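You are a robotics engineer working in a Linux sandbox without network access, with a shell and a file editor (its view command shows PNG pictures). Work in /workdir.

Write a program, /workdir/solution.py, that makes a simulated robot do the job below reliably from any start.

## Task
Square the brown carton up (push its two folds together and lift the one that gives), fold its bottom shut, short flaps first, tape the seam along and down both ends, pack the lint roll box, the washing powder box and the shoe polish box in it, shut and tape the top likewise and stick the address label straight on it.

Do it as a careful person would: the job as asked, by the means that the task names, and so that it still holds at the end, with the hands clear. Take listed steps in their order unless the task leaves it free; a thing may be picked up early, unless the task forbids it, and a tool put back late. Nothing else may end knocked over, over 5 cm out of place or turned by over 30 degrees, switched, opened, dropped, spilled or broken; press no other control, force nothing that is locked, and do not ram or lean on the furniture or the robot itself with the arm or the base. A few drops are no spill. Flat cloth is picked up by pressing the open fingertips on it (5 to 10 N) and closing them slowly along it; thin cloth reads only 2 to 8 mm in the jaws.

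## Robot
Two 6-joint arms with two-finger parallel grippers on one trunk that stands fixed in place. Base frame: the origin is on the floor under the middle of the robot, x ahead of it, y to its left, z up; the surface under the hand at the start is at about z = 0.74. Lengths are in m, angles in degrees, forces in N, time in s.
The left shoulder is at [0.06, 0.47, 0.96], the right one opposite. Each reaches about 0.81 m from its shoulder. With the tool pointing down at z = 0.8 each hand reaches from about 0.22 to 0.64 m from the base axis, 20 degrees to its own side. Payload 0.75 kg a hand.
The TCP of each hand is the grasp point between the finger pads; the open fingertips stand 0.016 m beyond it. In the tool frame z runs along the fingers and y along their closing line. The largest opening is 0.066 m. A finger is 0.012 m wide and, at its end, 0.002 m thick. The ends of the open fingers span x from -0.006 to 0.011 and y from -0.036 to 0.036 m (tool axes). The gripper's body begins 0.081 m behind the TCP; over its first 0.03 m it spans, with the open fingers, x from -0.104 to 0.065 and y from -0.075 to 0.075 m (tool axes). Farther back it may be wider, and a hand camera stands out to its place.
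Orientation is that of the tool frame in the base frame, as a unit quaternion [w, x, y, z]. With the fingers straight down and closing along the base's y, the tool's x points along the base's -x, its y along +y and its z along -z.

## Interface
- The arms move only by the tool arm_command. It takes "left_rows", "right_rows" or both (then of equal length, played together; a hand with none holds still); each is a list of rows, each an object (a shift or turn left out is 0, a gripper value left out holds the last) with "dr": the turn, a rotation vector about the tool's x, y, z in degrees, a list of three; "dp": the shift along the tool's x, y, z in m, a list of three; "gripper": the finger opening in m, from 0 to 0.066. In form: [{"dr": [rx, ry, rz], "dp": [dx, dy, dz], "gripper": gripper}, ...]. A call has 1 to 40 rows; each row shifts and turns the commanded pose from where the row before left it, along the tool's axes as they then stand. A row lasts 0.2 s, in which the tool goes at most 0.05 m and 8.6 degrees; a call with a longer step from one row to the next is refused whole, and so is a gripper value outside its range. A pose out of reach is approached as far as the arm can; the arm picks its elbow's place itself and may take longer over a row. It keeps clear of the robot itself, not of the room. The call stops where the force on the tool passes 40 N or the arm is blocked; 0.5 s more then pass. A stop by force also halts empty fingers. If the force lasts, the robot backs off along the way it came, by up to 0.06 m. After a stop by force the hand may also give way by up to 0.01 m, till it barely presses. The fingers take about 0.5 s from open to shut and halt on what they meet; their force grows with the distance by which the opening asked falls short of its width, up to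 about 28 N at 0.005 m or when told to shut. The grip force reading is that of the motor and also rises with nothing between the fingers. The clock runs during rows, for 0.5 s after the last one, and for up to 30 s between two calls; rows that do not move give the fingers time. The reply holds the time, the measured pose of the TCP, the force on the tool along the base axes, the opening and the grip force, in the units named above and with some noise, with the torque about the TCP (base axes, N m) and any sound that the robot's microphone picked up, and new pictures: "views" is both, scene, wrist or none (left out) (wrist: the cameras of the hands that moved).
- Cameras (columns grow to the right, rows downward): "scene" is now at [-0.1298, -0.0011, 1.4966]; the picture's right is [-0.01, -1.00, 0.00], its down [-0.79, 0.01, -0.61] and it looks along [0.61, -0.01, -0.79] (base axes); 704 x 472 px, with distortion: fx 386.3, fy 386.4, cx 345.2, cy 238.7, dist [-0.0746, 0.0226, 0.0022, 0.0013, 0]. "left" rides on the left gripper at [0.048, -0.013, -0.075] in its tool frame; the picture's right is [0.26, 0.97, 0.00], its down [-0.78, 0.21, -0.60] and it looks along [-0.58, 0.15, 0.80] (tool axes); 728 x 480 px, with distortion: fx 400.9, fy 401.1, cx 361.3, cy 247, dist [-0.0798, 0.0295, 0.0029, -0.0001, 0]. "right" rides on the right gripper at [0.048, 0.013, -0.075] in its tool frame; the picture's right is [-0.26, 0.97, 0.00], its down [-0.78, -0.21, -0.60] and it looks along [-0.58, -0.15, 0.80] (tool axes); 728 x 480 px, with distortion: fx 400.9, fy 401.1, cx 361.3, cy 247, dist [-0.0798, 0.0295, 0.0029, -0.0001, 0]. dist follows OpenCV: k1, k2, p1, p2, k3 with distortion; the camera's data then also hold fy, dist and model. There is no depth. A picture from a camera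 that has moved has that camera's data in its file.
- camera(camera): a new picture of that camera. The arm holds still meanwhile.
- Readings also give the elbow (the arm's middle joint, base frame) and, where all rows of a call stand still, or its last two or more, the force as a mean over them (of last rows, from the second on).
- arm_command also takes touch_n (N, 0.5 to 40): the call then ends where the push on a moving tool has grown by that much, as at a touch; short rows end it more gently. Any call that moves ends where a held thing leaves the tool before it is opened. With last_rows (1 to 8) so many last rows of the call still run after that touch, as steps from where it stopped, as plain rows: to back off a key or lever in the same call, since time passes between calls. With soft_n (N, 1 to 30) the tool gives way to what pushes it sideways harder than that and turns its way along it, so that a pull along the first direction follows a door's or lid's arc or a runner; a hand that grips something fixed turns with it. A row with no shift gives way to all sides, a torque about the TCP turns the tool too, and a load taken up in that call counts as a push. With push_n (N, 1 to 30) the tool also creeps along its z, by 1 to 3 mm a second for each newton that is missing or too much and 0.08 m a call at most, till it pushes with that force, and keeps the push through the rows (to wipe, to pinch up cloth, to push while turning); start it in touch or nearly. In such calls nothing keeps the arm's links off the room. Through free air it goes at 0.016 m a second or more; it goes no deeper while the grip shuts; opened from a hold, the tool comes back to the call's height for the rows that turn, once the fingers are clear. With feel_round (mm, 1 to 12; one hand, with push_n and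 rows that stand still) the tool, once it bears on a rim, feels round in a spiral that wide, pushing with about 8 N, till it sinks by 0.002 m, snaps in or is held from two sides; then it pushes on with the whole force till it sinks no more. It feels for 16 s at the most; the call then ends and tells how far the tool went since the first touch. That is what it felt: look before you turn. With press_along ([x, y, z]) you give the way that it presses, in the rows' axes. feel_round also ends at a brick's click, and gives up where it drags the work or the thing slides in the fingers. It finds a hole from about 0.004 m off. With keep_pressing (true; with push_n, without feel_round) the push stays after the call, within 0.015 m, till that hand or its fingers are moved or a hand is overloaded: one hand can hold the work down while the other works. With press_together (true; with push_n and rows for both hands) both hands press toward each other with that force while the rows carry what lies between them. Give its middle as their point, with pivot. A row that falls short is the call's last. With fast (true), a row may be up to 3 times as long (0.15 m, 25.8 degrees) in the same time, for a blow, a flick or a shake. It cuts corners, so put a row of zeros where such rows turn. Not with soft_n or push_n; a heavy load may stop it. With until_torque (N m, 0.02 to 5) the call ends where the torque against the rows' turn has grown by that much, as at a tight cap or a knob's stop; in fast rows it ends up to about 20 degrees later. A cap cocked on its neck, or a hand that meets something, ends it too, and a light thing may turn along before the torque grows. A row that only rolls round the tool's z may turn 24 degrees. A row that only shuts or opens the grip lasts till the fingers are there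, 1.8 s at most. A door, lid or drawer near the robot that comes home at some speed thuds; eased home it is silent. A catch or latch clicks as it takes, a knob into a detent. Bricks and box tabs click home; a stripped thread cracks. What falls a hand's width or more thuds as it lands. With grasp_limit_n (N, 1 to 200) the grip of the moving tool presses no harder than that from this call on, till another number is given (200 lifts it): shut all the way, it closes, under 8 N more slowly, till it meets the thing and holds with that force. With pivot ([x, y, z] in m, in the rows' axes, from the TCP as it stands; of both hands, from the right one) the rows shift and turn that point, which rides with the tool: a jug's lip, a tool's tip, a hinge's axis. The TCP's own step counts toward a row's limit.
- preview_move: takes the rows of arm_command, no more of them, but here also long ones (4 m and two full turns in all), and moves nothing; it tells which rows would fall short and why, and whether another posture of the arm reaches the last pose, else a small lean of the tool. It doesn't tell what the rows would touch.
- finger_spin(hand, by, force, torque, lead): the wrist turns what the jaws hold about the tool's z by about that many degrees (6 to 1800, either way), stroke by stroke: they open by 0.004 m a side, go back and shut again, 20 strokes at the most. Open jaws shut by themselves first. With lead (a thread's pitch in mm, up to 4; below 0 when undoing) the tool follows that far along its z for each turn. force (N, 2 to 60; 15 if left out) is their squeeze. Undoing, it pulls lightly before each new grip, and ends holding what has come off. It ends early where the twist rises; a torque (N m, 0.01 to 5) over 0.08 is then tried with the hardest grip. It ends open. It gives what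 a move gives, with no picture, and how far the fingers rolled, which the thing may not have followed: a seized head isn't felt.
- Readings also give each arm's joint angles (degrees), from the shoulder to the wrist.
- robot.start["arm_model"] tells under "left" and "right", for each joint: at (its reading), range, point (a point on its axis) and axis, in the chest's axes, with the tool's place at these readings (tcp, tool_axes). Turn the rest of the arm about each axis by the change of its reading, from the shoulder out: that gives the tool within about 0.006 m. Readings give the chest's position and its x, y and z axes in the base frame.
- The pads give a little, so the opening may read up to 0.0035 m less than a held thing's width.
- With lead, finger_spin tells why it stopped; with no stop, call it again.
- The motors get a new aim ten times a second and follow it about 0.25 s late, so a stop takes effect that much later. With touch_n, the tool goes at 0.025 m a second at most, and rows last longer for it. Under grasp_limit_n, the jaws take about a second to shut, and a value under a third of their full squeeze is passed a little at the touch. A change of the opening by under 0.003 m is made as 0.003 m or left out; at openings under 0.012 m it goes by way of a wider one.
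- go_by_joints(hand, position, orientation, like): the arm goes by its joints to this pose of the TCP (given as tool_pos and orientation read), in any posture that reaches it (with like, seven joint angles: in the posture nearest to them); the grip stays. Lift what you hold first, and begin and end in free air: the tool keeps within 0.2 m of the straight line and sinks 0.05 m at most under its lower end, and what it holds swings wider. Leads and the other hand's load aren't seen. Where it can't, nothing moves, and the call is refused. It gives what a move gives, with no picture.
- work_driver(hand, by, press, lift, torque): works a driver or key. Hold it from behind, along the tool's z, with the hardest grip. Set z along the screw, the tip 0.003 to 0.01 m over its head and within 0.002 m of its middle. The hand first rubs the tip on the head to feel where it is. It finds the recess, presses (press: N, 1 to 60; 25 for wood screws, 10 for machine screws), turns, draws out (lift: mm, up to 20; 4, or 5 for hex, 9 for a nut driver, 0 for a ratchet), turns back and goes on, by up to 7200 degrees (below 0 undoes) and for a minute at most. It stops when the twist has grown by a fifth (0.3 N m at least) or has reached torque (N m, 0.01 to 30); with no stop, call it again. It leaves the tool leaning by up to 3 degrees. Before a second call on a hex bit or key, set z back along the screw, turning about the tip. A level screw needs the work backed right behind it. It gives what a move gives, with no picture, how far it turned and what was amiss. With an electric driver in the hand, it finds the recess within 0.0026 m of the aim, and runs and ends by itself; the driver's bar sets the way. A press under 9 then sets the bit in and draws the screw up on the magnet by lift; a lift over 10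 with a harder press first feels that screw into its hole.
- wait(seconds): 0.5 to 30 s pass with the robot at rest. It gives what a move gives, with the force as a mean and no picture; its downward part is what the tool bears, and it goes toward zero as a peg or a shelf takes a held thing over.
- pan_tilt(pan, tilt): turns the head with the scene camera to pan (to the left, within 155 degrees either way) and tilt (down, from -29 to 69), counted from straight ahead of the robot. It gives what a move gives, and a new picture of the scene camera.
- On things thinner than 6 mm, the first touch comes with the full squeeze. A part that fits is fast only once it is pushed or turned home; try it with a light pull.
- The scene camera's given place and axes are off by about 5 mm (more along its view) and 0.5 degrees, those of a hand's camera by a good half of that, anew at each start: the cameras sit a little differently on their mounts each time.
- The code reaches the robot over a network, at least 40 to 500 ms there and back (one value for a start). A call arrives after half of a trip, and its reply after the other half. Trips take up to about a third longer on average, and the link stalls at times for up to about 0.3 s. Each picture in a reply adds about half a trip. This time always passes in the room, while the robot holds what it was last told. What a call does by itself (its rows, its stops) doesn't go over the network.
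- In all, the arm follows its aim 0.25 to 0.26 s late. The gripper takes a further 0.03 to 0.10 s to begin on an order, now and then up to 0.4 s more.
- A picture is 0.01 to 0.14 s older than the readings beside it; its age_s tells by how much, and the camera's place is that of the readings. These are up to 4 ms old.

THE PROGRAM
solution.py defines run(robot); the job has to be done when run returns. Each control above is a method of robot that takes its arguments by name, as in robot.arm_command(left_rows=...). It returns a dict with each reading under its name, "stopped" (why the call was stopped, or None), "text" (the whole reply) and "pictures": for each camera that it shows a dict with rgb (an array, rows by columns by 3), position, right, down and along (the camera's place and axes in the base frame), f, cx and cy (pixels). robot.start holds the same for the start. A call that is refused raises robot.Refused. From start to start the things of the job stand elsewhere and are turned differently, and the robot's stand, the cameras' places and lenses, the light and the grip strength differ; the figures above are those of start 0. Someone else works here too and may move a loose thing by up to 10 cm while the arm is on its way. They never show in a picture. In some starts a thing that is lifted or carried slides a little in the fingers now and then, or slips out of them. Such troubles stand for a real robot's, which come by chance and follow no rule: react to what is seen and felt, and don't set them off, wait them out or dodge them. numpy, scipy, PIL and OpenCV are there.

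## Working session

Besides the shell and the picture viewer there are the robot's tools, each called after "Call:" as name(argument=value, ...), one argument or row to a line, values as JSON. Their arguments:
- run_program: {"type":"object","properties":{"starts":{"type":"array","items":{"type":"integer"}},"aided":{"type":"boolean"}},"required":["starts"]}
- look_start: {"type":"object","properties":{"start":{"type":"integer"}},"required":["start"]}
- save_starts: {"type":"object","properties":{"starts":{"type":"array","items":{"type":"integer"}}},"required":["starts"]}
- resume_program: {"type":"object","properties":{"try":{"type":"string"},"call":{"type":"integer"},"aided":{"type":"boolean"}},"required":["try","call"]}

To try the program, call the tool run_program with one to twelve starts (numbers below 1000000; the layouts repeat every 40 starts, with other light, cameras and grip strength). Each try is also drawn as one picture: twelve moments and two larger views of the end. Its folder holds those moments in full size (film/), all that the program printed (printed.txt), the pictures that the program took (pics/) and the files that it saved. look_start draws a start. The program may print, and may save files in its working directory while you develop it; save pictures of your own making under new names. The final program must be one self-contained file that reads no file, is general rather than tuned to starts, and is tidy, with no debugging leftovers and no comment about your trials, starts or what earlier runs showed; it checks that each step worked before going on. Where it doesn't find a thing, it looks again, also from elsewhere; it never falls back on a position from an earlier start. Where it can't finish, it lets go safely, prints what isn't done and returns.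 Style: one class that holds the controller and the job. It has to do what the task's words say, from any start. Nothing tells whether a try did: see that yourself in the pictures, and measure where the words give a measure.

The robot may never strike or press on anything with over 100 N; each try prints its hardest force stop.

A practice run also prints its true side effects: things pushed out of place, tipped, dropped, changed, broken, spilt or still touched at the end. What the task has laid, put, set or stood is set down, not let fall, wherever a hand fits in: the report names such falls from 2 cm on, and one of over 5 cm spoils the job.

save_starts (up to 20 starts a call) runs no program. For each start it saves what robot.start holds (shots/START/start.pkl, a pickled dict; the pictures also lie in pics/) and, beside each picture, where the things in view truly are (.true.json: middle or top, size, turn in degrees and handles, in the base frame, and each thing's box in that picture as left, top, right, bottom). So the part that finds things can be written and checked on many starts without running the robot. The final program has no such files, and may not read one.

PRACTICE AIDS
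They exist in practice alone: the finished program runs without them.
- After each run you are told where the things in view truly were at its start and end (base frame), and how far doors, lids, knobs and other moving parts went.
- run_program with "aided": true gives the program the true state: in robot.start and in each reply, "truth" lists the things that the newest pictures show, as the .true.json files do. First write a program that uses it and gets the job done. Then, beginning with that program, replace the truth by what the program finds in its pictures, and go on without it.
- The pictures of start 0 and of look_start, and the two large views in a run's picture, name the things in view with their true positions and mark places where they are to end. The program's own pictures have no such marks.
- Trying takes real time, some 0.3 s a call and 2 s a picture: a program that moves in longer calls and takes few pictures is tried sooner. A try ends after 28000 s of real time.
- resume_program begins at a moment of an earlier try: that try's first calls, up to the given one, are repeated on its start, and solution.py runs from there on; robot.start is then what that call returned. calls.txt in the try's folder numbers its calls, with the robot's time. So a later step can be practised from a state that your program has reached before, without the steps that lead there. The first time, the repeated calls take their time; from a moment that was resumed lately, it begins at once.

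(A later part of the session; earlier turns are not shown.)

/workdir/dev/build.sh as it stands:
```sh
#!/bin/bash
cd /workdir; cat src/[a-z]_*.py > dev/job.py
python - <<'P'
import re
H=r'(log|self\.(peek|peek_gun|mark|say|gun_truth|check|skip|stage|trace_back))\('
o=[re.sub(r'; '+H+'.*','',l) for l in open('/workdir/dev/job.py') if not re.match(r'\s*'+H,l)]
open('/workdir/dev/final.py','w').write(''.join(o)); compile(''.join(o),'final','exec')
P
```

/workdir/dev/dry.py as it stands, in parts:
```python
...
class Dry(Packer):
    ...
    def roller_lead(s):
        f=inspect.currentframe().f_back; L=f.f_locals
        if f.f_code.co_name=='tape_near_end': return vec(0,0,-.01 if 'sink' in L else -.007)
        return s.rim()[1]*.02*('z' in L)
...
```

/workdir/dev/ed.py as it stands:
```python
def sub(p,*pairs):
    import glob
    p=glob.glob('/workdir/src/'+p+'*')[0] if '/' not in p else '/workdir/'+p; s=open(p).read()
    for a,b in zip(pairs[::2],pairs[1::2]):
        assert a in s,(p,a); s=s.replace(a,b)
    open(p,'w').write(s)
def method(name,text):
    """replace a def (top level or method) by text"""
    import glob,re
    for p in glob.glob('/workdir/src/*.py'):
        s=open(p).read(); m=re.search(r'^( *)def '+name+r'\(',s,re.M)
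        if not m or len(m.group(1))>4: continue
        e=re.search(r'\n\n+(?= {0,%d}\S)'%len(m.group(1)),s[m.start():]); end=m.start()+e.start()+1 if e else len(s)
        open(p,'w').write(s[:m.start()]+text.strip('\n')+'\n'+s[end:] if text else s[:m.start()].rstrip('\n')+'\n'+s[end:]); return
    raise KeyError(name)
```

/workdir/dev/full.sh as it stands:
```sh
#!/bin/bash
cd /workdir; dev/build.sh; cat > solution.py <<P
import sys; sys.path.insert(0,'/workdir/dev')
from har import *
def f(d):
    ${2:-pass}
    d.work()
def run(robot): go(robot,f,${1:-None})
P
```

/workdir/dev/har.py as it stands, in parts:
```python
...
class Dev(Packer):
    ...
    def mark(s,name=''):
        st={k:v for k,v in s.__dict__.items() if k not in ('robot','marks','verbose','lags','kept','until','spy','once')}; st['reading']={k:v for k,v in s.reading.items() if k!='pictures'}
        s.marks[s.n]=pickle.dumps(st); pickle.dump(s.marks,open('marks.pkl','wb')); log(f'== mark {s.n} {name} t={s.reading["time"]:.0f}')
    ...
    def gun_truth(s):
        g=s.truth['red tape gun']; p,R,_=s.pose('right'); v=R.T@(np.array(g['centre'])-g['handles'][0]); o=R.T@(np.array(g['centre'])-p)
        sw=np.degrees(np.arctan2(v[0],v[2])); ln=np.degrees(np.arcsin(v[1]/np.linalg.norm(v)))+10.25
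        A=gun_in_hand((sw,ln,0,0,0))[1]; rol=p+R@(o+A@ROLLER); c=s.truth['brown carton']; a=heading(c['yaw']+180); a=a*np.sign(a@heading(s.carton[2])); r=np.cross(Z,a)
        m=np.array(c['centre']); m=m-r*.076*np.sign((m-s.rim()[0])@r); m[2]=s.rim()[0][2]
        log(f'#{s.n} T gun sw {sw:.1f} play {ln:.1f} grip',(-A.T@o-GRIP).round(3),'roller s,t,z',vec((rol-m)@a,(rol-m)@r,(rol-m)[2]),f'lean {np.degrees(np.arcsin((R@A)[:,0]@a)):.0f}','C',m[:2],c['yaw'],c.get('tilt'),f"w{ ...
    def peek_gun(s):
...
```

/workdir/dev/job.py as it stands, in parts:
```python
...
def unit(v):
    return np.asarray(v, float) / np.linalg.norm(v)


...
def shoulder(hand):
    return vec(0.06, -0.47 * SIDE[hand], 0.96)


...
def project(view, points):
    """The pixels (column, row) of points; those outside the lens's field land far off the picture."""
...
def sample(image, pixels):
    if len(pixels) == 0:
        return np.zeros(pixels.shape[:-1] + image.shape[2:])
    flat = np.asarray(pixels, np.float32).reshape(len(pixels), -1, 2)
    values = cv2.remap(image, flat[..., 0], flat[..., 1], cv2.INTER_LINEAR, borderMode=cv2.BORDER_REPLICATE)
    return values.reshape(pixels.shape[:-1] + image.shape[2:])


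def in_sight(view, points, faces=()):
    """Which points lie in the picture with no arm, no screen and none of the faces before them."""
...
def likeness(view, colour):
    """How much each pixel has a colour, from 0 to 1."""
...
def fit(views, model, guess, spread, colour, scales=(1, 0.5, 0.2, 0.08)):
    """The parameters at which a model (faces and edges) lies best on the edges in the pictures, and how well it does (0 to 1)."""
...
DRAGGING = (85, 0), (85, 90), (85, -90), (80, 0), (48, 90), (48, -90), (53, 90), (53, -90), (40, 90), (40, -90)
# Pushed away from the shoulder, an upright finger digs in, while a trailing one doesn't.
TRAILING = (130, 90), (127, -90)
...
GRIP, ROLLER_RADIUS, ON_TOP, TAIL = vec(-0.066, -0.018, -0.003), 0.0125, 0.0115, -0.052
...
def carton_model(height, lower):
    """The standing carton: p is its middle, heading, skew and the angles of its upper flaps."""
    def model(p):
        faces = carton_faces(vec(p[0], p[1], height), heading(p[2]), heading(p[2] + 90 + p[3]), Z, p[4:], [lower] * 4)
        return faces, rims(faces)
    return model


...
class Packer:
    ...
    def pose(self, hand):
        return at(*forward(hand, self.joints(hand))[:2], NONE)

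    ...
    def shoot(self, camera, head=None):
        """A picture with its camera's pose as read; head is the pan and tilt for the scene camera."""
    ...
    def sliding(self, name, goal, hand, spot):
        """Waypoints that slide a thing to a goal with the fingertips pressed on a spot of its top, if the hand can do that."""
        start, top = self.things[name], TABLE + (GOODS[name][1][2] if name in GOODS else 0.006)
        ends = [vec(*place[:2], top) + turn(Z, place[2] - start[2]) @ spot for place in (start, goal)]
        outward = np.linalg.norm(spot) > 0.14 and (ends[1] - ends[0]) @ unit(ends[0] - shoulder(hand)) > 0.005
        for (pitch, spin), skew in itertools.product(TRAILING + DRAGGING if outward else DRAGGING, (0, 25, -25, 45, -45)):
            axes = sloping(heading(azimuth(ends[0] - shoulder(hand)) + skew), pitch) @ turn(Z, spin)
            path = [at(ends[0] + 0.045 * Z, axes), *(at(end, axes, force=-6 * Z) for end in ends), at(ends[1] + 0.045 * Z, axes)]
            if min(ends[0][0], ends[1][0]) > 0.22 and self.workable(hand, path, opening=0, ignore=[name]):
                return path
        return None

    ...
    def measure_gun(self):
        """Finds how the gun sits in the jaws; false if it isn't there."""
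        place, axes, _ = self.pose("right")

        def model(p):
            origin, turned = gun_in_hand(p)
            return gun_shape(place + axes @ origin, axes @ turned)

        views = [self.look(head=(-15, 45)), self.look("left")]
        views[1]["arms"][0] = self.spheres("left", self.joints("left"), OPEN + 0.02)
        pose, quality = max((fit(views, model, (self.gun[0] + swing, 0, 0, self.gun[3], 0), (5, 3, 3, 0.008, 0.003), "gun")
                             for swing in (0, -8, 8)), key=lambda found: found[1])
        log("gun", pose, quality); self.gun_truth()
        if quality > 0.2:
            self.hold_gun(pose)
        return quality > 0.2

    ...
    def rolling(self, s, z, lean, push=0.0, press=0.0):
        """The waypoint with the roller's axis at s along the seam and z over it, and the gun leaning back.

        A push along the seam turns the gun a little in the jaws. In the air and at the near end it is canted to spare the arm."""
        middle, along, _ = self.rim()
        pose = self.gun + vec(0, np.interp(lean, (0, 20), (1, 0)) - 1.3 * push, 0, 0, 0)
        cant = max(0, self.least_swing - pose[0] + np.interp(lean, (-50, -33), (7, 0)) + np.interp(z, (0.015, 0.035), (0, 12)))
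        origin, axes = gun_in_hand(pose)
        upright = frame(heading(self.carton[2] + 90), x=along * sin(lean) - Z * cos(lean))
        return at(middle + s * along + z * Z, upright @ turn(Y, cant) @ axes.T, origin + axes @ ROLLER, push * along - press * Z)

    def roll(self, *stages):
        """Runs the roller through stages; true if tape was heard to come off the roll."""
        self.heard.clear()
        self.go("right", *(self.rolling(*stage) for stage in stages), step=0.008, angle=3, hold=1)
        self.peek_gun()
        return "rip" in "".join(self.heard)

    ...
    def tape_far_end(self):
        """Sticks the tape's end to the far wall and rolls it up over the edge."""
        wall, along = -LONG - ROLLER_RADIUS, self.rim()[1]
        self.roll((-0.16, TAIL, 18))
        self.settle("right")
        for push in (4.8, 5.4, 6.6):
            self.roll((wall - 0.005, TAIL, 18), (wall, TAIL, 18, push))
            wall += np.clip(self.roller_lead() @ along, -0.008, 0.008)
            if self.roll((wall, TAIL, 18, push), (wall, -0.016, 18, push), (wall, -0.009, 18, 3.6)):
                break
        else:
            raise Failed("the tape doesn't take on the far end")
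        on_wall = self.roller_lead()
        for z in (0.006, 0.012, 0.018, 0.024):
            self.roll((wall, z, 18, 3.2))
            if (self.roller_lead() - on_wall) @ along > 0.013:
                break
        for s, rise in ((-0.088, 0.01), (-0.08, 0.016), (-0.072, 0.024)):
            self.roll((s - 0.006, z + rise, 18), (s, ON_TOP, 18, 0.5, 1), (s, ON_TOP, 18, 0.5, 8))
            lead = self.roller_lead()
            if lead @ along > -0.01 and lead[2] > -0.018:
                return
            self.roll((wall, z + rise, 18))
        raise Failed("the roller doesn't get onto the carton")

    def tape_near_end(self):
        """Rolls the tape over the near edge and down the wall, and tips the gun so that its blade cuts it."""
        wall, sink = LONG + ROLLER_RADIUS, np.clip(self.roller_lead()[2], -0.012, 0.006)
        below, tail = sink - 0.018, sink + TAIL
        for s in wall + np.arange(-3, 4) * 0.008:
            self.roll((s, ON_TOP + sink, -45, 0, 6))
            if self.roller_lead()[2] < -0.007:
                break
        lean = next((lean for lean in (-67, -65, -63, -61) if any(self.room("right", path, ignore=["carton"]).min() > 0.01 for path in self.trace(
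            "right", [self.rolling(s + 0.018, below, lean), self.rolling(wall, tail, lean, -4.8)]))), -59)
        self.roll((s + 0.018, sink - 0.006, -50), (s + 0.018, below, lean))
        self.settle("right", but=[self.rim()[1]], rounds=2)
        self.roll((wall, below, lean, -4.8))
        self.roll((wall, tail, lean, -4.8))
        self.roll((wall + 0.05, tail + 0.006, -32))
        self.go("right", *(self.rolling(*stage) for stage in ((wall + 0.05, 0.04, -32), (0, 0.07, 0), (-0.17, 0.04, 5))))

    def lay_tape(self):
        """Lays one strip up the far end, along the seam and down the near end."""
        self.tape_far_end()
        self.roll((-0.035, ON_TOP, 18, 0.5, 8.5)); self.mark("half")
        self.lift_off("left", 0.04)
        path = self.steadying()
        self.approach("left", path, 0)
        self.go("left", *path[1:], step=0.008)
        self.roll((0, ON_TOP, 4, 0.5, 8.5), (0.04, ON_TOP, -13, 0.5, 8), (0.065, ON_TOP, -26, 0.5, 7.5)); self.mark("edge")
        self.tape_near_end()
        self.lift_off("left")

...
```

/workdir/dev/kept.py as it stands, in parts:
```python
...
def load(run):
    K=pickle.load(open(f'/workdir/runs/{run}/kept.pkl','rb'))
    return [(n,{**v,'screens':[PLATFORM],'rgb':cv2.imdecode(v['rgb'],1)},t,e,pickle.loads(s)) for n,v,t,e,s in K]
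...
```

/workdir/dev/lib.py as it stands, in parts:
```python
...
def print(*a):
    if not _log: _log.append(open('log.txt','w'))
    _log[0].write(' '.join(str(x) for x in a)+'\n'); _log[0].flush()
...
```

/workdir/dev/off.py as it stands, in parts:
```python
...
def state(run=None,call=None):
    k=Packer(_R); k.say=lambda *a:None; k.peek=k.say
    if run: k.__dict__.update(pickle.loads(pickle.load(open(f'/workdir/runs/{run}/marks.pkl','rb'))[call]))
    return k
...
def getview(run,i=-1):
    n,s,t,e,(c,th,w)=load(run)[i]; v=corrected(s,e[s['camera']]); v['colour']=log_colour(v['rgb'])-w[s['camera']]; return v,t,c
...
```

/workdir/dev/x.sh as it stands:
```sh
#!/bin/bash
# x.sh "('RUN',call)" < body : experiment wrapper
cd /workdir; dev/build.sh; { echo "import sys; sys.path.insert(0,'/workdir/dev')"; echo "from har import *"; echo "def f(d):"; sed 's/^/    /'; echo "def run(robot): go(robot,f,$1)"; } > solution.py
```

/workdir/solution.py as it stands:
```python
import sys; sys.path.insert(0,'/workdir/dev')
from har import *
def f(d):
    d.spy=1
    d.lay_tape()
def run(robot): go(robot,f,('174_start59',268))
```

```bash
cd /workdir && cat runs/175*/log.txt | sed -E 's/ r \[.*\] heard/ heard/' | cut -c1-190 | grep -v "^lead"
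```

```text
#270 T gun sw 36.4 play 0.1 grip [-0.014  0.001 -0.009] roller s,t,z [-0.156  0.    -0.048] lean 20 C [ 0.386 -0.147] -43.0 90 w0.0216 N27 F6.1,-7.8 e [-1  0  0]
#271 heard: rip
#272 T gun sw 36.5 play -7.8 grip [-0.015  0.002 -0.009] roller s,t,z [-0.129  0.002 -0.052] lean 18 C [ 0.386 -0.147] -43.0 90 w0.0233 N27 F-0.1,-6.5 e [ 0  2 -1]
#273 heard: rip
#274 T gun sw 36.4 play -7.4 grip [-0.015  0.001 -0.01 ] roller s,t,z [-0.128  0.001 -0.012] lean 19 C [ 0.386 -0.147] -43.0 90 w0.0233 N27 F-0.5,-8.1 e [ 1 -2  3]
#275 heard: rip
#276 T gun sw 36.5 play -2.1 grip [-0.017 -0.    -0.009] roller s,t,z [-0.096 -0.002  0.018] lean 25 C [ 0.386 -0.147] -43.0 90 w0.0221 N27 F5.0,-7.5 e [  6 -14  -1]
#277 heard: rip
#278 T gun sw 37.0 play -0.1 grip [-0.016  0.001 -0.009] roller s,t,z [-0.081  0.005  0.011] lean 21 C [ 0.386 -0.147] -43.0 90 w0.0218 N26 F-4.3,2.8 e [-1 -1  4]
#279 heard: rip
#280 T gun sw 38.0 play 2.0 grip [-0.016 -0.    -0.009] roller s,t,z [-0.026  0.01   0.011] lean 22 C [ 0.386 -0.147] -43.0 90 w0.0218 N27 F-4.8,3.8 e [-1  0  6]
== mark 280 half t=526
#287 heard: rip, rip, rip, rip, rip
#288 T gun sw 40.0 play -1.7 grip [-0.013  0.003 -0.008] roller s,t,z [0.057 0.013 0.012] lean -27 C [ 0.385 -0.146] -43.0 90 w0.0218 N27 F-3.3,2.0 e [-3  0  1]
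== mark 288 edge t=547
#289 heard: rip
#290 T gun sw 39.9 play -2.4 grip [-0.012  0.003 -0.007] roller s,t,z [0.097 0.013 0.011] lean -45 C [ 0.385 -0.146] -43.0 90 w0.0221 N27 F-4.5,-0.7 e [-1  0  2]
#292 T gun sw 39.9 play -2.5 grip [-0.012  0.003 -0.008] roller s,t,z [0.106 0.013 0.011] lean -45 C [ 0.385 -0.146] -43.0 90 w0.0221 N27 F-5.6,-2.5 e [-1 -1  2]
#294 T gun sw 38.4 play 0.4 grip [-0.012  0.002 -0.008] roller s,t,z [ 0.132  0.01  -0.004] lean -41 C [ 0.386 -0.146] -43.0 90 w0.0216 N26 F-5.6,-7.1 e [ 4 -3  8]
#296 T gun sw 37.7 play 0.7 grip [-0.01   0.002 -0.008] roller s,t,z [ 0.139  0.004 -0.024] lean -64 C [ 0.386 -0.146] -43.0 90 w0.0216 N26 F-8.4,-4.9 e [-1 -1 -2]
#299 heard: rip
#300 T gun sw 38.8 play 6.4 grip [-0.012  0.002 -0.008] roller s,t,z [ 0.126  0.009 -0.03 ] lean -66 C [ 0.386 -0.147] -43.0 90 w0.0231 N27 F11.9,-6.5 e [-1  0  8]
#301 heard: rip
#302 T gun sw 38.8 play 7.0 grip [-0.012  0.002 -0.008] roller s,t,z [ 0.126  0.008 -0.056] lean -65 C [ 0.386 -0.147] -43.0 90 w0.0231 N27 F5.4,-2.0 e [-1  0 -1]
#304 T gun sw 38.3 play 6.3 grip [-0.014  0.001 -0.008] roller s,t,z [ 0.199  0.008 -0.063] lean -25 C [ 0.386 -0.147] -43.0 90 w0.0231 N27 F7.3,-2.1 e [0 0 8]
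#305 heard: snap
```

```bash
cd /workdir && python - <<'E'
import re,glob,numpy as np
for f in sorted(glob.glob('runs/1[67]*/log.txt')):
    if int(f[5:8])<168: continue
    s=open(f).read()
    for m in re.finditer(r'\ngun \[(.*?)\].*?\ntape \[(.*?)\]',s,re.S):
        b=m[0]
        if ' half ' not in b or ' edge ' not in b: continue
        a,r=b.split(' half ')[-2:]; mid,end=r.split(' edge ')
        L=lambda t:[round(float(x)*1000) for x in re.findall(r'lead \S+ (\S+)',t)]
        E=lambda t:[(e.split()[2],F.split()[2]) for e,F in re.findall(r' r \[.*?\] e\[(.*?)\] F\[(.*?)\]',t)]
        print(f[5:16],'sw',m[1].split()[0][:4],'top',L(a)[-1],'half e,F',*E(a)[-1],'edge',*E(mid)[-1],L(end),m[2].replace('. ',''))
E
```

```text
168_start42 sw 33.7 top -3 half e,F 6 4 edge 4 -2 [-4, -4, -4, -10] 1111.
168_start42 sw 33.0 top -4 half e,F 7 3 edge 4 0 [-4, -3, -4, -9] 1111.
168_start45 sw 34.9 top -2 half e,F 4 6 edge 5 -3 [-5, -5, -6, -9] 0.95 0.95 1  1 
168_start45 sw 33.4 top -3 half e,F 7 3 edge 4 1 [-4, -4, -4, -4, -11] 1111.
168_start49 sw 32.4 top -7 half e,F 9 1 edge 2 0 [-2, -2, -9] 1111.
168_start49 sw 31.4 top -9 half e,F 10 2 edge 3 0 [-3, -1, -9] 1111.
168_start53 sw 33.3 top -2 half e,F 2 7 edge 3 0 [-3, -4, -4, -8] 1111.
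168_start53 sw 34.6 top -7 half e,F 7 2 edge 4 1 [-3, -2, -2, -11] 1111.
168_start72 sw 32.8 top -8 half e,F 9 3 edge 4 -2 [-5, 0, -9] 1111.
168_start72 sw 32.6 top -8 half e,F 9 1 edge 6 -2 [-6, -1, -9] 1111.
170_start43 sw 35.9 top 2 half e,F -1 7 edge 3 -4 [-4, -5, -5, -8] 1111.
170_start43 sw 35.7 top -1 half e,F 2 4 edge 4 0 [-3, -4, -4, -4, -10] 1111.
170_start55 sw 35.4 top -8 half e,F 9 4 edge 6 -3 [-6, -1, -1, -10] 1111.
170_start56 sw 33.6 top -5 half e,F 7 5 edge 7 -4 [-8, -3, -3, -11] 1111.
170_start56 sw 33.7 top -5 half e,F 6 3 edge 6 -2 [-7, -3, -3, -10] 1111.
170_start61 sw 35.5 top -2 half e,F 3 7 edge 4 0 [-3, -3, -3, -3, -11] 1111.
170_start61 sw 36.1 top -2 half e,F 5 4 edge 3 1 [-2, -3, -3, -3, -13] 1111.
170_start67 sw 31.7 top -4 half e,F 6 5 edge 3 -1 [-3, -2, -2, -9] 1111.
170_start67 sw 33.9 top -4 half e,F 5 4 edge 4 0 [-4, -3, -3, -11] 1111.
170_start68 sw 33.7 top -9 half e,F 10 3 edge 6 -6 [-7, -6, -8] 1111.
172_start55 sw 34.9 top -8 half e,F 9 1 edge 5 -2 [-5, -1, -7] 1111.
174_start57 sw 34.2 top -7 half e,F 7 4 edge 8 -5 [-9, -3, -3, -11] 1111.
174_start57 sw 34.0 top -6 half e,F 8 2 edge 7 -4 [-9, -3, -4, -11] 1111.
174_start58 sw 31.2 top -8 half e,F 9 5 edge 6 -3 [-7, -1, -8] 1111.
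174_start58 sw 32.8 top -8 half e,F 10 2 edge 6 -1 [-7, -2, -10] 1111.
174_start59 sw 36.1 top -4 half e,F 7 4 edge 0 3 [1, -3, -3, -12] 0.85 0.85 0  1 
174_start59 sw 34.7 top -3 half e,F 5 3 edge -1 1 [2, -2, -2, -10] 1111.
174_start59 sw 35.4 top -8 half e,F 9 2 edge 2 3 [0, -1, -9] 0.5  0.55 0  1 
174_start59 sw 35.4 top -5 half e,F 5 2 edge 1 3 [0, -2, -2, -12] 1111.
174_start62 sw 35.1 top -3 half e,F 5 2 edge 2 0 [-2, -2, -2, -11] 1111.
174_start62 sw 34.9 top -4 half e,F 5 3 edge 3 0 [-3, -3, -3, -13] 1111.
174_start63 sw 31.6 top -9 half e,F 9 6 edge 5 -1 [-5, -2, -5, -12] 1111.
174_start63 sw 32.5 top -10 half e,F 9 4 edge 7 -2 [-7, -3, -3, -14] 1111.
174_start79 sw 34.6 top -3 half e,F 4 5 edge 5 -4 [-6, -2, -7, -9] 1111.
```

```bash
cd /workdir/dev; cat > f1.py <<'E'
from off import *
import glob,re
for n,s,t,e,(c,th,w) in load('175_start59'):
    g=t['red tape gun']; print(n,g['centre'],g['yaw'],g.get('tilt'),g['handles'],end=' | ' if n%4==0 else '\n')
print(g.keys(),c[:3],e['right'])
for r in sorted(glob.glob('/workdir/runs/17[04]_*')):
    N=[int(x) for x in re.findall(r'#(\d+) T gun',open(r+'/log.txt').read())]; M=pickle.load(open(r+'/marks.pkl','rb'))
    K={x[0]:x for x in pickle.load(open(r+'/kept.pkl','rb'))}
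    print(r[-11:],*[(K[n][2]['red tape gun']['yaw'],K[n][2]['red tape gun']['tilt'],round(pickle.loads(M[n])['carton'][2]-K[n][2]['brown carton']['yaw']-180,1).item(),pickle.loads(M[n])['gun'][:3].round(1).tolist()) for n in N if n in M])
E
python f1.py
```

```text
270 [0.572, -0.319, 0.986] 135.0 91 [[0.584, -0.331, 1.08]]
272 [0.548, -0.299, 0.986] 137.0 92 [[0.557, -0.309, 1.08]] | 274 [0.549, -0.298, 1.025] 140.0 91 [[0.559, -0.308, 1.119]]
276 [0.537, -0.281, 1.044] 140.0 91 [[0.555, -0.297, 1.136]] | 278 [0.517, -0.27, 1.044] 141.0 90 [[0.531, -0.281, 1.137]]
280 [0.477, -0.235, 1.042] 143.0 89 [[0.494, -0.246, 1.135]] | 288 [0.33, -0.096, 1.08] -51.0 86 [[0.292, -0.053, 1.156]] | 290 [0.266, -0.037, 1.066] -49.0 86 [[0.213, 0.021, 1.119]]
292 [0.259, -0.031, 1.066] -49.0 86 [[0.206, 0.027, 1.119]] | 294 [0.248, -0.021, 1.055] -47.0 88 [[0.197, 0.033, 1.114]]
296 [0.208, 0.021, 1.003] -45.0 88 [[0.143, 0.085, 1.028]] | 300 [0.215, 0.011, 0.994] -46.0 89 [[0.151, 0.077, 1.017]] | 302 [0.216, 0.011, 0.969] -45.0 89 [[0.151, 0.077, 0.993]]
304 [0.231, -0.004, 1.006] -50.0 88 [[0.194, 0.036, 1.084]] | dict_keys(['name', 'centre', 'size', 'yaw', 'tilt', 'foot_top_z', 'handles']) [  0.3908  -0.1493 136.8041] [ 0.9113 -0.1389 -0.5228 -2.5272  0.0917  4.9201 -0.0038 -0.0042  0.0029  0.5006  0.1441  0.2502]
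170_start43 (115.0, 95, 0.3, [35.9, 2.7, -1.0]) (114.0, 95, 0.1, [35.8, 1.5, 0.1])
170_start55 (116.0, 96, -0.4, [35.4, -0.2, 0.2])
170_start56 (107.0, 98, 0.2, [33.7, 1.4, 0.4]) (108.0, 97, -0.3, [33.7, 1.0, 0.4])
170_start61 (114.0, 95, 0.5, [35.6, 1.0, -0.2]) (115.0, 95, 0.0, [36.1, 0.4, -1.0])
170_start67 (104.0, 99, -0.2, [31.7, -0.1, 0.7]) (111.0, 97, -0.2, [33.9, 0.5, 1.0])
170_start68 (100.0, 101, 1.0, [33.8, -0.0, 0.3]) (97.0, 101, 1.3, [33.1, 0.1, 0.5])
174_start57 (108.0, 97, 1.0, [34.2, 1.4, 0.9]) (106.0, 97, 0.7, [34.1, 1.2, 0.4])
174_start58 (105.0, 99, 0.7, [31.3, -0.2, 0.6]) (106.0, 98, 0.9, [32.8, -0.1, 0.1])
174_start59 (122.0, 94, -0.2, [36.2, -2.5, -1.3]) (116.0, 95, 0.1, [34.7, -1.9, 0.2]) (117.0, 94, 0.6, [35.4, -3.0, -0.7]) (115.0, 94, -0.5, [35.4, -2.1, -1.3])
174_start62 (115.0, 96, 0.4, [35.1, -0.1, 0.5]) (115.0, 95, 0.9, [35.0, 0.3, 0.5])
174_start63 (92.0, 106, 0.2, [31.6, -0.8, -0.7]) (92.0, 105, 0.6, [32.5, 0.2, -1.0])
174_start79 (111.0, 96, -0.2, [34.7, 1.1, 0.6])
```

```bash
cd /workdir/dev; cat > f1.py <<'E'
from off import *
import glob,re,os
for r in sorted(glob.glob('/workdir/runs/1[2-7]*')):
    if not os.path.exists(r+'/kept.pkl') or not os.path.exists(r+'/log.txt'): continue
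    s=open(r+'/log.txt').read()
    if s.count('T gun sw')<12: continue
    K={x[0]:x for x in pickle.load(open(r+'/kept.pkl','rb'))}; o=[]
    for m in re.finditer(r'#(\d+) T gun sw (\S+) .*?s,t,z \[(.*?)\] lean (\S+)|\ntape \[(.*?)\]',s):
        if m[5]: o.append('='+m[5].replace('. ','')+'\n'+' '*11); continue
        p=np.array(m[3].split(),float)
        if abs(p[0])<.115 and abs(p[2]-.011)<.004 and int(m[1]) in K: o.append(f"{p[0]*100:.0f}:{float(m[2]):.0f}/{K[int(m[1])][2]['red tape gun']['tilt']-90}/{p[1]*1000:.0f}")
    if len(o)>2: print(r[14:],*o)
E
python f1.py | grep -v '^ *$' | tail -32 | cut -c1-150
```

```text
126_start0 -8:52/1/-3 -3:52/1/-0 -3:52/1/-0 10:53/0/4
130_start24 -8:54/1/-5 -3:54/0/-0 -3:54/0/-0 10:55/0/8
130_start36 -8:53/1/-8 -3:53/1/-5 -3:53/1/-5 10:54/-1/9 10:55/0/11 8:56/-3/11 11:60/-8/16
136_start44 -8:44/2/7 -2:46/0/13 -2:46/0/13 10:46/1/9 =0.95 0.95 0.05 0.6 
137_start44 -9:38/8/-23 -8:38/9/-24 -7:38/8/-24 -6:38/9/-23 -5:38/9/-22
139_start44 -6:44/2/-6 -6:44/2/-4 -6:44/2/-3 -6:45/-1/-2 -6:44/5/-6 -6:44/-4/-3 -6:44/8/-4 -6:45/-5/-1 -6:44/8/-3 -6:44/-8/-3 -6:45/12/-3
141_start44 -9:34/-1/6 -3:34/-1/5 -3:34/-1/5 =1111.
175_start59 -8:37/0/5 -3:38/-1/10 6:40/-4/13 10:40/-4/13 11:40/-4/13
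```

```bash
cd /workdir && dev/x.sh "('174_start59',268)" <<'E'
d.spy=0; g0=d.gun.copy(); g0[1:3]=0,0.4
def T():
    d.shoot('scene'); g=d.truth['red tape gun']; p,R,_=d.pose('right'); v=R.T@(np.array(g['centre'])-g['handles'][0])
    return np.degrees(np.arctan2(v[0],v[2])),g['tilt']-90,g['yaw']
for lean,press,cant,tw in ((15,8.5,0,0),(15,5,0,0),(15,3,0,0),(15,1.5,0,0),(23,8.5,0,0),(28,8.5,0,0),(15,8.5,4,0),(15,8.5,-4,0),(15,8.5,-7,0),(15,8.5,7,0),(15,8.5,0,5),(15,8.5,0,-5)):
    d.gun=g0+vec(-cant,0,tw,0,0); d.least_swing=0
    try:
        d.roll((-0.09,0.03,lean),(-0.09,ON_TOP,lean,0.5,1),(-0.09,ON_TOP,lean,0.5,press)); H=[]
        for s in (-.06,-.03,0.0):
            d.roll((s,ON_TOP,lean,0.5,press)); H.append(''.join(d.heard).replace('heard: ','') or '-')
        F=d.reading['right_force'][2]; e=(d.aim['right'][0]-d.pose('right')[0])[2]*1000; t=T()
        d.roll((0,0.03,lean),(0,0.09,lean),(-0.12,0.09,lean))
        log(lean,press,cant,tw,H,'F%.0f e%.0f'%(F,e),'sw %.1f tilt %d yaw %d'%t,d.heard); g0[0]=T()[0]
    except Failed as x: log(lean,press,cant,tw,x)
E
```

```text
(no output)
```

Call:
resume_program(
  try="174_start59",
  call=268,
  aided=true,
)

```text
start 59: the program ran to its end; ended at 666 s after 76 calls; force stops 0; side effects: post carton back bottom is still touched; post carton front bottom is still touched; post gun is still touched; picture: runs/176_start59/film.png
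truly, at the start (base frame, m): brown carton middle [0.341, -0.028, 0.742], turned -93.0 degrees; lint roll box middle [0.546, 0.043, 0.763], turned -137.0 degrees; brown carton inside top [0.296, -0.026, 0.818], turned -93.0 degrees; washing powder box middle [0.602, -0.115, 0.76], turned -83.0 degrees; shoe polish box middle [0.529, -0.245, 0.758], turned -49.0 degrees; address label middle [0.423, 0.242, 0.815], turned -83.0 degrees; label feeder middle [0.448, 0.245, 0.777], turned -83.0 degrees; brown carton left wall middle [0.343, 0.007, 0.748], turned to 2.0 degrees (shut 90.0, open 0.0); brown carton left bottom flap middle [0.258, 0.011, 0.748], turned to 0.0 degrees (shut 90.0, open 0.0); brown carton left top flap middle [0.428, 0.002, 0.748], turned to 0.0 degrees (shut 90.0, open 0.0); brown carton back bottom flap middle [0.244, -0.173, 0.751], turned to 0.0 degrees (shut 90.0, open 0.0); brown carton front bottom flap middle [0.252, -0.024, 0.742], turned to 0.0 degrees (shut 90.0, open 0.0); brown carton back wall middle [0.333, -0.178, 0.751], turned to 178.0 degrees (shut 90.0, open 0.0); brown carton front top flap middle [0.43, -0.033, 0.742], turned to 0.0 degrees (shut 90.0, open 0.0); brown carton back top flap middle [0.422, -0.183, 0.751], turned to 0.0 degrees (shut 90.0, open 0.0); red tape gun middle [0.395, -0.397, 0.769], turned 0.0 degrees
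truly, at the end (base frame, m): brown carton middle [0.334, -0.203, 0.866], turned -43.0 degrees; brown carton inside top [0.386, -0.147, 0.911], turned -43.0 degrees; washing powder box middle [0.602, -0.115, 0.76], turned -83.0 degrees; address label middle [0.423, 0.242, 0.815], turned -83.0 degrees; brown carton left bottom flap middle [0.332, -0.098, 0.913], turned to 90.0 degrees (shut 90.0, open 0.0); brown carton back bottom flap middle [0.414, -0.12, 0.917], turned to 90.3 degrees (shut 90.0, open 0.0); brown carton front bottom flap middle [0.36, -0.175, 0.917], turned to 90.3 degrees (shut 90.0, open 0.0); brown carton left wall middle [0.305, -0.071, 0.866], turned to 89.1 degrees (shut 90.0, open 0.0); red tape gun middle [0.536, -0.292, 1.129], turned 139.0 degrees; brown carton back wall middle [0.44, -0.092, 0.866], turned to 91.0 degrees (shut 90.0, open 0.0); brown carton right bottom flap middle [0.441, -0.197, 0.909], turned to 96.7 degrees (shut 90.0, open 0.0); brown carton left top flap middle [0.305, -0.071, 0.781], turned to 0.0 degrees (shut 90.0, open 0.0); brown carton right wall middle [0.469, -0.224, 0.866], turned to 89.1 degrees (shut 90.0, open 0.0); brown carton front top flap middle [0.334, -0.202, 0.778], turned to 1.0 degrees (shut 90.0, open 0.0); label feeder middle [0.448, 0.245, 0.777], turned -83.0 degrees
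truly, parts that move: brown carton left wall turns from 90 (shut) to 0 (open) degrees: 2 at the start, 2 to 89.1 on the way, 89.1 at the end; brown carton left bottom flap turns from 90 (shut) to 0 (open) degrees: 0 at the start, 0 to 90 on the way, 90 at the end; brown carton left top flap turns from 90 (shut) to 0 (open) degrees: 0 at the start, 0 to 0 on the way, 0 at the end; brown carton back bottom flap turns from 90 (shut) to 0 (open) degrees: 0 at the start, 0 to 90.3 on the way, 90.3 at the end; brown carton front bottom flap turns from 90 (shut) to 0 (open) degrees: 0 at the start, 0 to 90.4 on the way, 90.3 at the end; brown carton back wall turns from 90 (shut) to 0 (open) degrees: 178 at the start, 90.9 to 178 on the way, 91 at the end; brown carton front top flap turns from 90 (shut) to 0 (open) degrees: 0 at the start, 0 to 1.1 on the way, 1 at the end; brown carton back top flap turns from 90 (shut) to 0 (open) degrees: 0 at the start, 0 to 0 on the way, 0 at the end
```

```bash
cd /workdir && grep -v "^#" runs/176*/log.txt | cut -c1-190
```

```text
15 8.5 0 0 ['rip', 'rip', 'rip'] F6 e3 sw 36.3 tilt 0 yaw 137 ['heard: snap']
15 5 0 0 ['rip', 'rip', '-'] F2 e3 sw 35.9 tilt 0 yaw 138 ['heard: snap']
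15 3 0 0 ['-', '-', '-'] F1 e3 sw 35.8 tilt 0 yaw 138 []
15 1.5 0 0 ['-', '-', '-'] F-1 e3 sw 36.4 tilt 0 yaw 138 []
23 8.5 0 0 the right arm can't follow its path
28 8.5 0 0 the right arm can't follow its path
15 8.5 4 0 the right arm can't follow its path
15 8.5 -4 0 ['snap, rip', 'rip', 'rip'] F5 e3 sw 37.3 tilt 2 yaw 128 ['heard: rip, snap']
15 8.5 -7 0 ['-', '-', '-'] F6 e2 sw 36.8 tilt 6 yaw 114 []
15 8.5 7 0 the right arm can't follow its path
15 8.5 0 5 ['rip', 'rip', 'rip'] F6 e3 sw 36.4 tilt 0 yaw 132 ['heard: snap']
15 8.5 0 -5 ['rip', 'rip', 'rip'] F6 e4 sw 37.2 tilt 0 yaw 143 ['heard: snap']
```

```bash
cd /workdir && python - <<'E'
import sys; sys.path.insert(0,'dev')
from ed import *
sub('i_','''        cant = max(0, self.least_swing - pose[0] + np.interp(lean, (-50, -33), (7, 0)) + np.interp(z, (0.015, 0.035), (0, 12)))
''','''        cant = max(np.interp(lean, (-26, 10), (1.5, 0)),
                   self.least_swing - pose[0] + np.interp(lean, (-50, -33), (7, 0)) + np.interp(z, (0.015, 0.035), (0, 12)))
''','(5, 3, 3, 0.008, 0.003)','(5, 3, 1, 0.008, 0.003)',
'''rolls it up over the edge."""''','''rolls it up over the edge; tells where along the seam the roller then stands."""''',
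'''lead[2] > -0.018:
                return
''','''lead[2] > -0.018:
                return s
''',
'''    def tape_near_end(self):''','''    def roll_on_top(self, sink, *stages):
        """Rolls on by places and leans with an even push; sink is how much higher than reckoned the top has proved so far."""
        for s, lean in stages:
            sink = np.clip(sink + self.roller_lead()[2] + 0.003, -0.012, 0.006)
            self.roll((s, ON_TOP + sink, lean, 0.5, np.interp(lean, (-26, 4), (7.5, 8.5))))
        return sink

    def tape_near_end(self, sink):''',
'''np.clip(self.roller_lead()[2], -0.012, 0.006)''','''np.clip(sink + self.roller_lead()[2], -0.012, 0.006)''',
'''        self.tape_far_end()
        self.roll((-0.035, ON_TOP, 18, 0.5, 8.5)); self.mark("half")
''','''        sink = self.roll_on_top(0, (self.tape_far_end(), 18), (-0.035, 15)); self.mark("half")
''','''        self.roll((0, ON_TOP, 4, 0.5, 8.5), (0.04, ON_TOP, -13, 0.5, 8), (0.065, ON_TOP, -26, 0.5, 7.5)); self.mark("edge")
        self.tape_near_end()
''','''        sink = self.roll_on_top(sink, (0, 4), (0.04, -13), (0.065, -26)); self.mark("edge")
        self.tape_near_end(sink)
''')
sub('f_',"""        outward = np.linalg.norm(spot) > 0.14 and (ends[1] - ends[0]) @ unit(ends[0] - shoulder(hand)) > 0.005
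        for (pitch, spin), skew in itertools.product(TRAILING + DRAGGING if outward else DRAGGING, (0, 25, -25, 45, -45)):
""","""        close = np.linalg.norm(spot) > 0.14 and np.linalg.norm((ends[0] - shoulder(hand))[:2]) < 0.38
        for (pitch, spin), skew in itertools.product(TRAILING + DRAGGING if close else DRAGGING, (0, 25, -25, 45, -45)):
""")
sub('c_',"# Pushed away from the shoulder, an upright finger digs in, while a trailing one doesn't.","# Close to the shoulder, an upright finger digs in as it drags; one that points back doesn't.")
sub('dev/dry.py',"-.01 if 'sink' in L else","-.01 if 'below' in L else")
E
dev/build.sh; cd dev; cat > f1.py <<'E'
from off import *
k=state('174_start79',581); K=load('174_start79')
i=[x[0] for x in K].index(581); v,t,c=getview('174_start79',i); m=carton_model(k.height,k.lower)
for p in (c,fit([v],m,c,(0.02, 0.02, 10, 2, 8, 8, 8, 8),'card')[0]):
    faces=np.array(m(p)[0]); centres, normals = faces.mean(1), np.cross(faces[:, 1] - faces[:, 0], faces[:, 2] - faces[:, 1])
    facing = ((centres - centres.mean(0)) * normals).sum(1) * ((v["place"] - centres) * normals).sum(1) > 0
    print(np.where(facing)[0],[round(float(likeness({'colour':sample(v['colour'],project(v,np.r_[.3*f+.7*f.mean(0),.8*f+.2*f.mean(0)]))},'card').mean()),2) for f in faces])
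E
python f1.py
```

```text
[6 7] [0.12, 0.02, 0.68, 1.0, 1.0, 0.98, 0.88, 1.0, 0.88, 0.8, 0.76, 0.86]
[0 1 6 7] [0.1, 0.0, 0.73, 1.0, 1.0, 0.99, 0.88, 1.0, 0.88, 0.81, 0.76, 0.88]
```

```bash
cd /workdir && python - <<'E'
import sys; sys.path.insert(0,'dev')
from ed import *
method('coverage','''
def coverage(view, faces, colour):
    """The share of a thing's outside that shows its colour, as far as that is in sight; a face seen edge on doesn't count."""
    faces = np.array(faces)
    centres, normals = faces.mean(1), np.array([unit(np.cross(face[1] - face[0], face[2] - face[1])) for face in faces])
    facing = np.sign(((centres - centres.mean(0)) * normals).sum(1)) * ((view["place"] - centres) * normals).sum(1) > 0.1
    points = np.concatenate([(k * faces + (1 - k) * centres[:, None])[facing].reshape(-1, 3) for k in (0.3, 0.8)])
    seen = in_sight(view, points)
    shades = {"colour": sample(view["colour"], project(view, points))}
    return likeness(shades, colour)[seen].sum() / max(seen.sum(), 0.4 * len(seen), 1)
''')
E
sed -n '/STAGE5/,/fetched/p' runs/174_start62/log.txt | cut -c1-200;  sed -n '/STAGE5/,/fetched/p' runs/174_start57/log.txt | cut -c1-160 | grep -v " T "; grep -c "" runs/174_start79/log.txt; sed -n '/STAGE1/,/STAGE2/p' runs/174_start79/log.txt | grep -E "slid|carried"
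```

```text
== mark 314 STAGE5 t=633
refine lint roll box [ 0.548 -0.014 96.093] [-0.002 -0.    -1.515] 0.4620520671938398
slid lint roll box [ 0.55  -0.013 97.608] [ 0.62   0.108 97.608]
#330 T KB=90 box:[0.548, -0.009, 0.763] y-172 t0 carton:[0.333, -0.204, 0.866] y-44 t90 fB=90 lB=90 lw=89 rB=97
refine lint roll box [ 0.555 -0.005 97.124] [ 0.004 -0.002  0.577] 0.3878756099937484
#337 l [0.554 0.026 0.793] e[60 80 -4] F[-3  2  0] w0.000 q[  39   51   67   19   27 -110] stopped in row 23 (left hand): the arm was blocked (hand on something outside); the commanded pose is now the
slid lint roll box [ 0.552 -0.004 96.547] [ 0.622  0.118 96.547]
#341 T KB=90 box:[0.558, 0.015, 0.763] y-173 t0 carton:[0.333, -0.204, 0.866] y-44 t90 fB=90 lB=90 lw=89 rB=97
refine lint roll box [ 0.561  0.018 98.007] [-0.002 -0.004  0.706] 0.7803716050755805
carried lint roll box [  0.59   0.26 129.87]
refine lint roll box [  0.59    0.26  130.112] [-0.     0.     0.243] 0.7490153454288455
== mark 357 fetched t=726
== mark 364 STAGE5 t=753
refine lint roll box [0.518 0.134 9.383] [-0.006 -0.002 -0.304] 0.5340386270315621
carried lint roll box [  0.56    0.14  -23.397]
refine lint roll box [  0.563   0.137 -22.224] [ 0.003 -0.003  1.174] 0.48033768191614623
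refine shoe polish box [ 0.559 -0.058 88.613] [-0.002  0.001 -0.152] 0.5047988674131106
slid shoe polish box [ 0.561 -0.059 88.765] [ 0.494 -0.041 88.765]
refine shoe polish box None False 0.16362598346213952
slid shoe polish box [ 0.52  -0.058 84.876] [ 0.485  0.002 84.876]
refine shoe polish box [ 0.488 -0.003 84.636] [ 0.01  -0.005  0.588] 0.5317021262800038
carried shoe polish box [  0.605   0.22  162.751]
refine shoe polish box [  0.607   0.22  162.652] [ 0.002 -0.    -0.099] 0.44843789551190855
== mark 466 fetched t=980
168
carried shoe polish box [  0.62   -0.2   -16.982]
carried lint roll box [  0.305   0.16  228.125]
slid flat [ 0.294 -0.115 89.965] [ 0.34 -0.18 96.  ]
slid flat [ 0.296 -0.119 92.888] [ 0.34 -0.18 96.  ]
```

```bash
cd /workdir && dev/full.sh None "d.spy=0"; cd dev; OMP_NUM_THREADS=1 python dry.py 12 39 25 | cut -c1-300
```

```text
39: cs cw cl sf Plr Pwr Psr 
25: cl ss cs Pll cw Pwr Psl 
```

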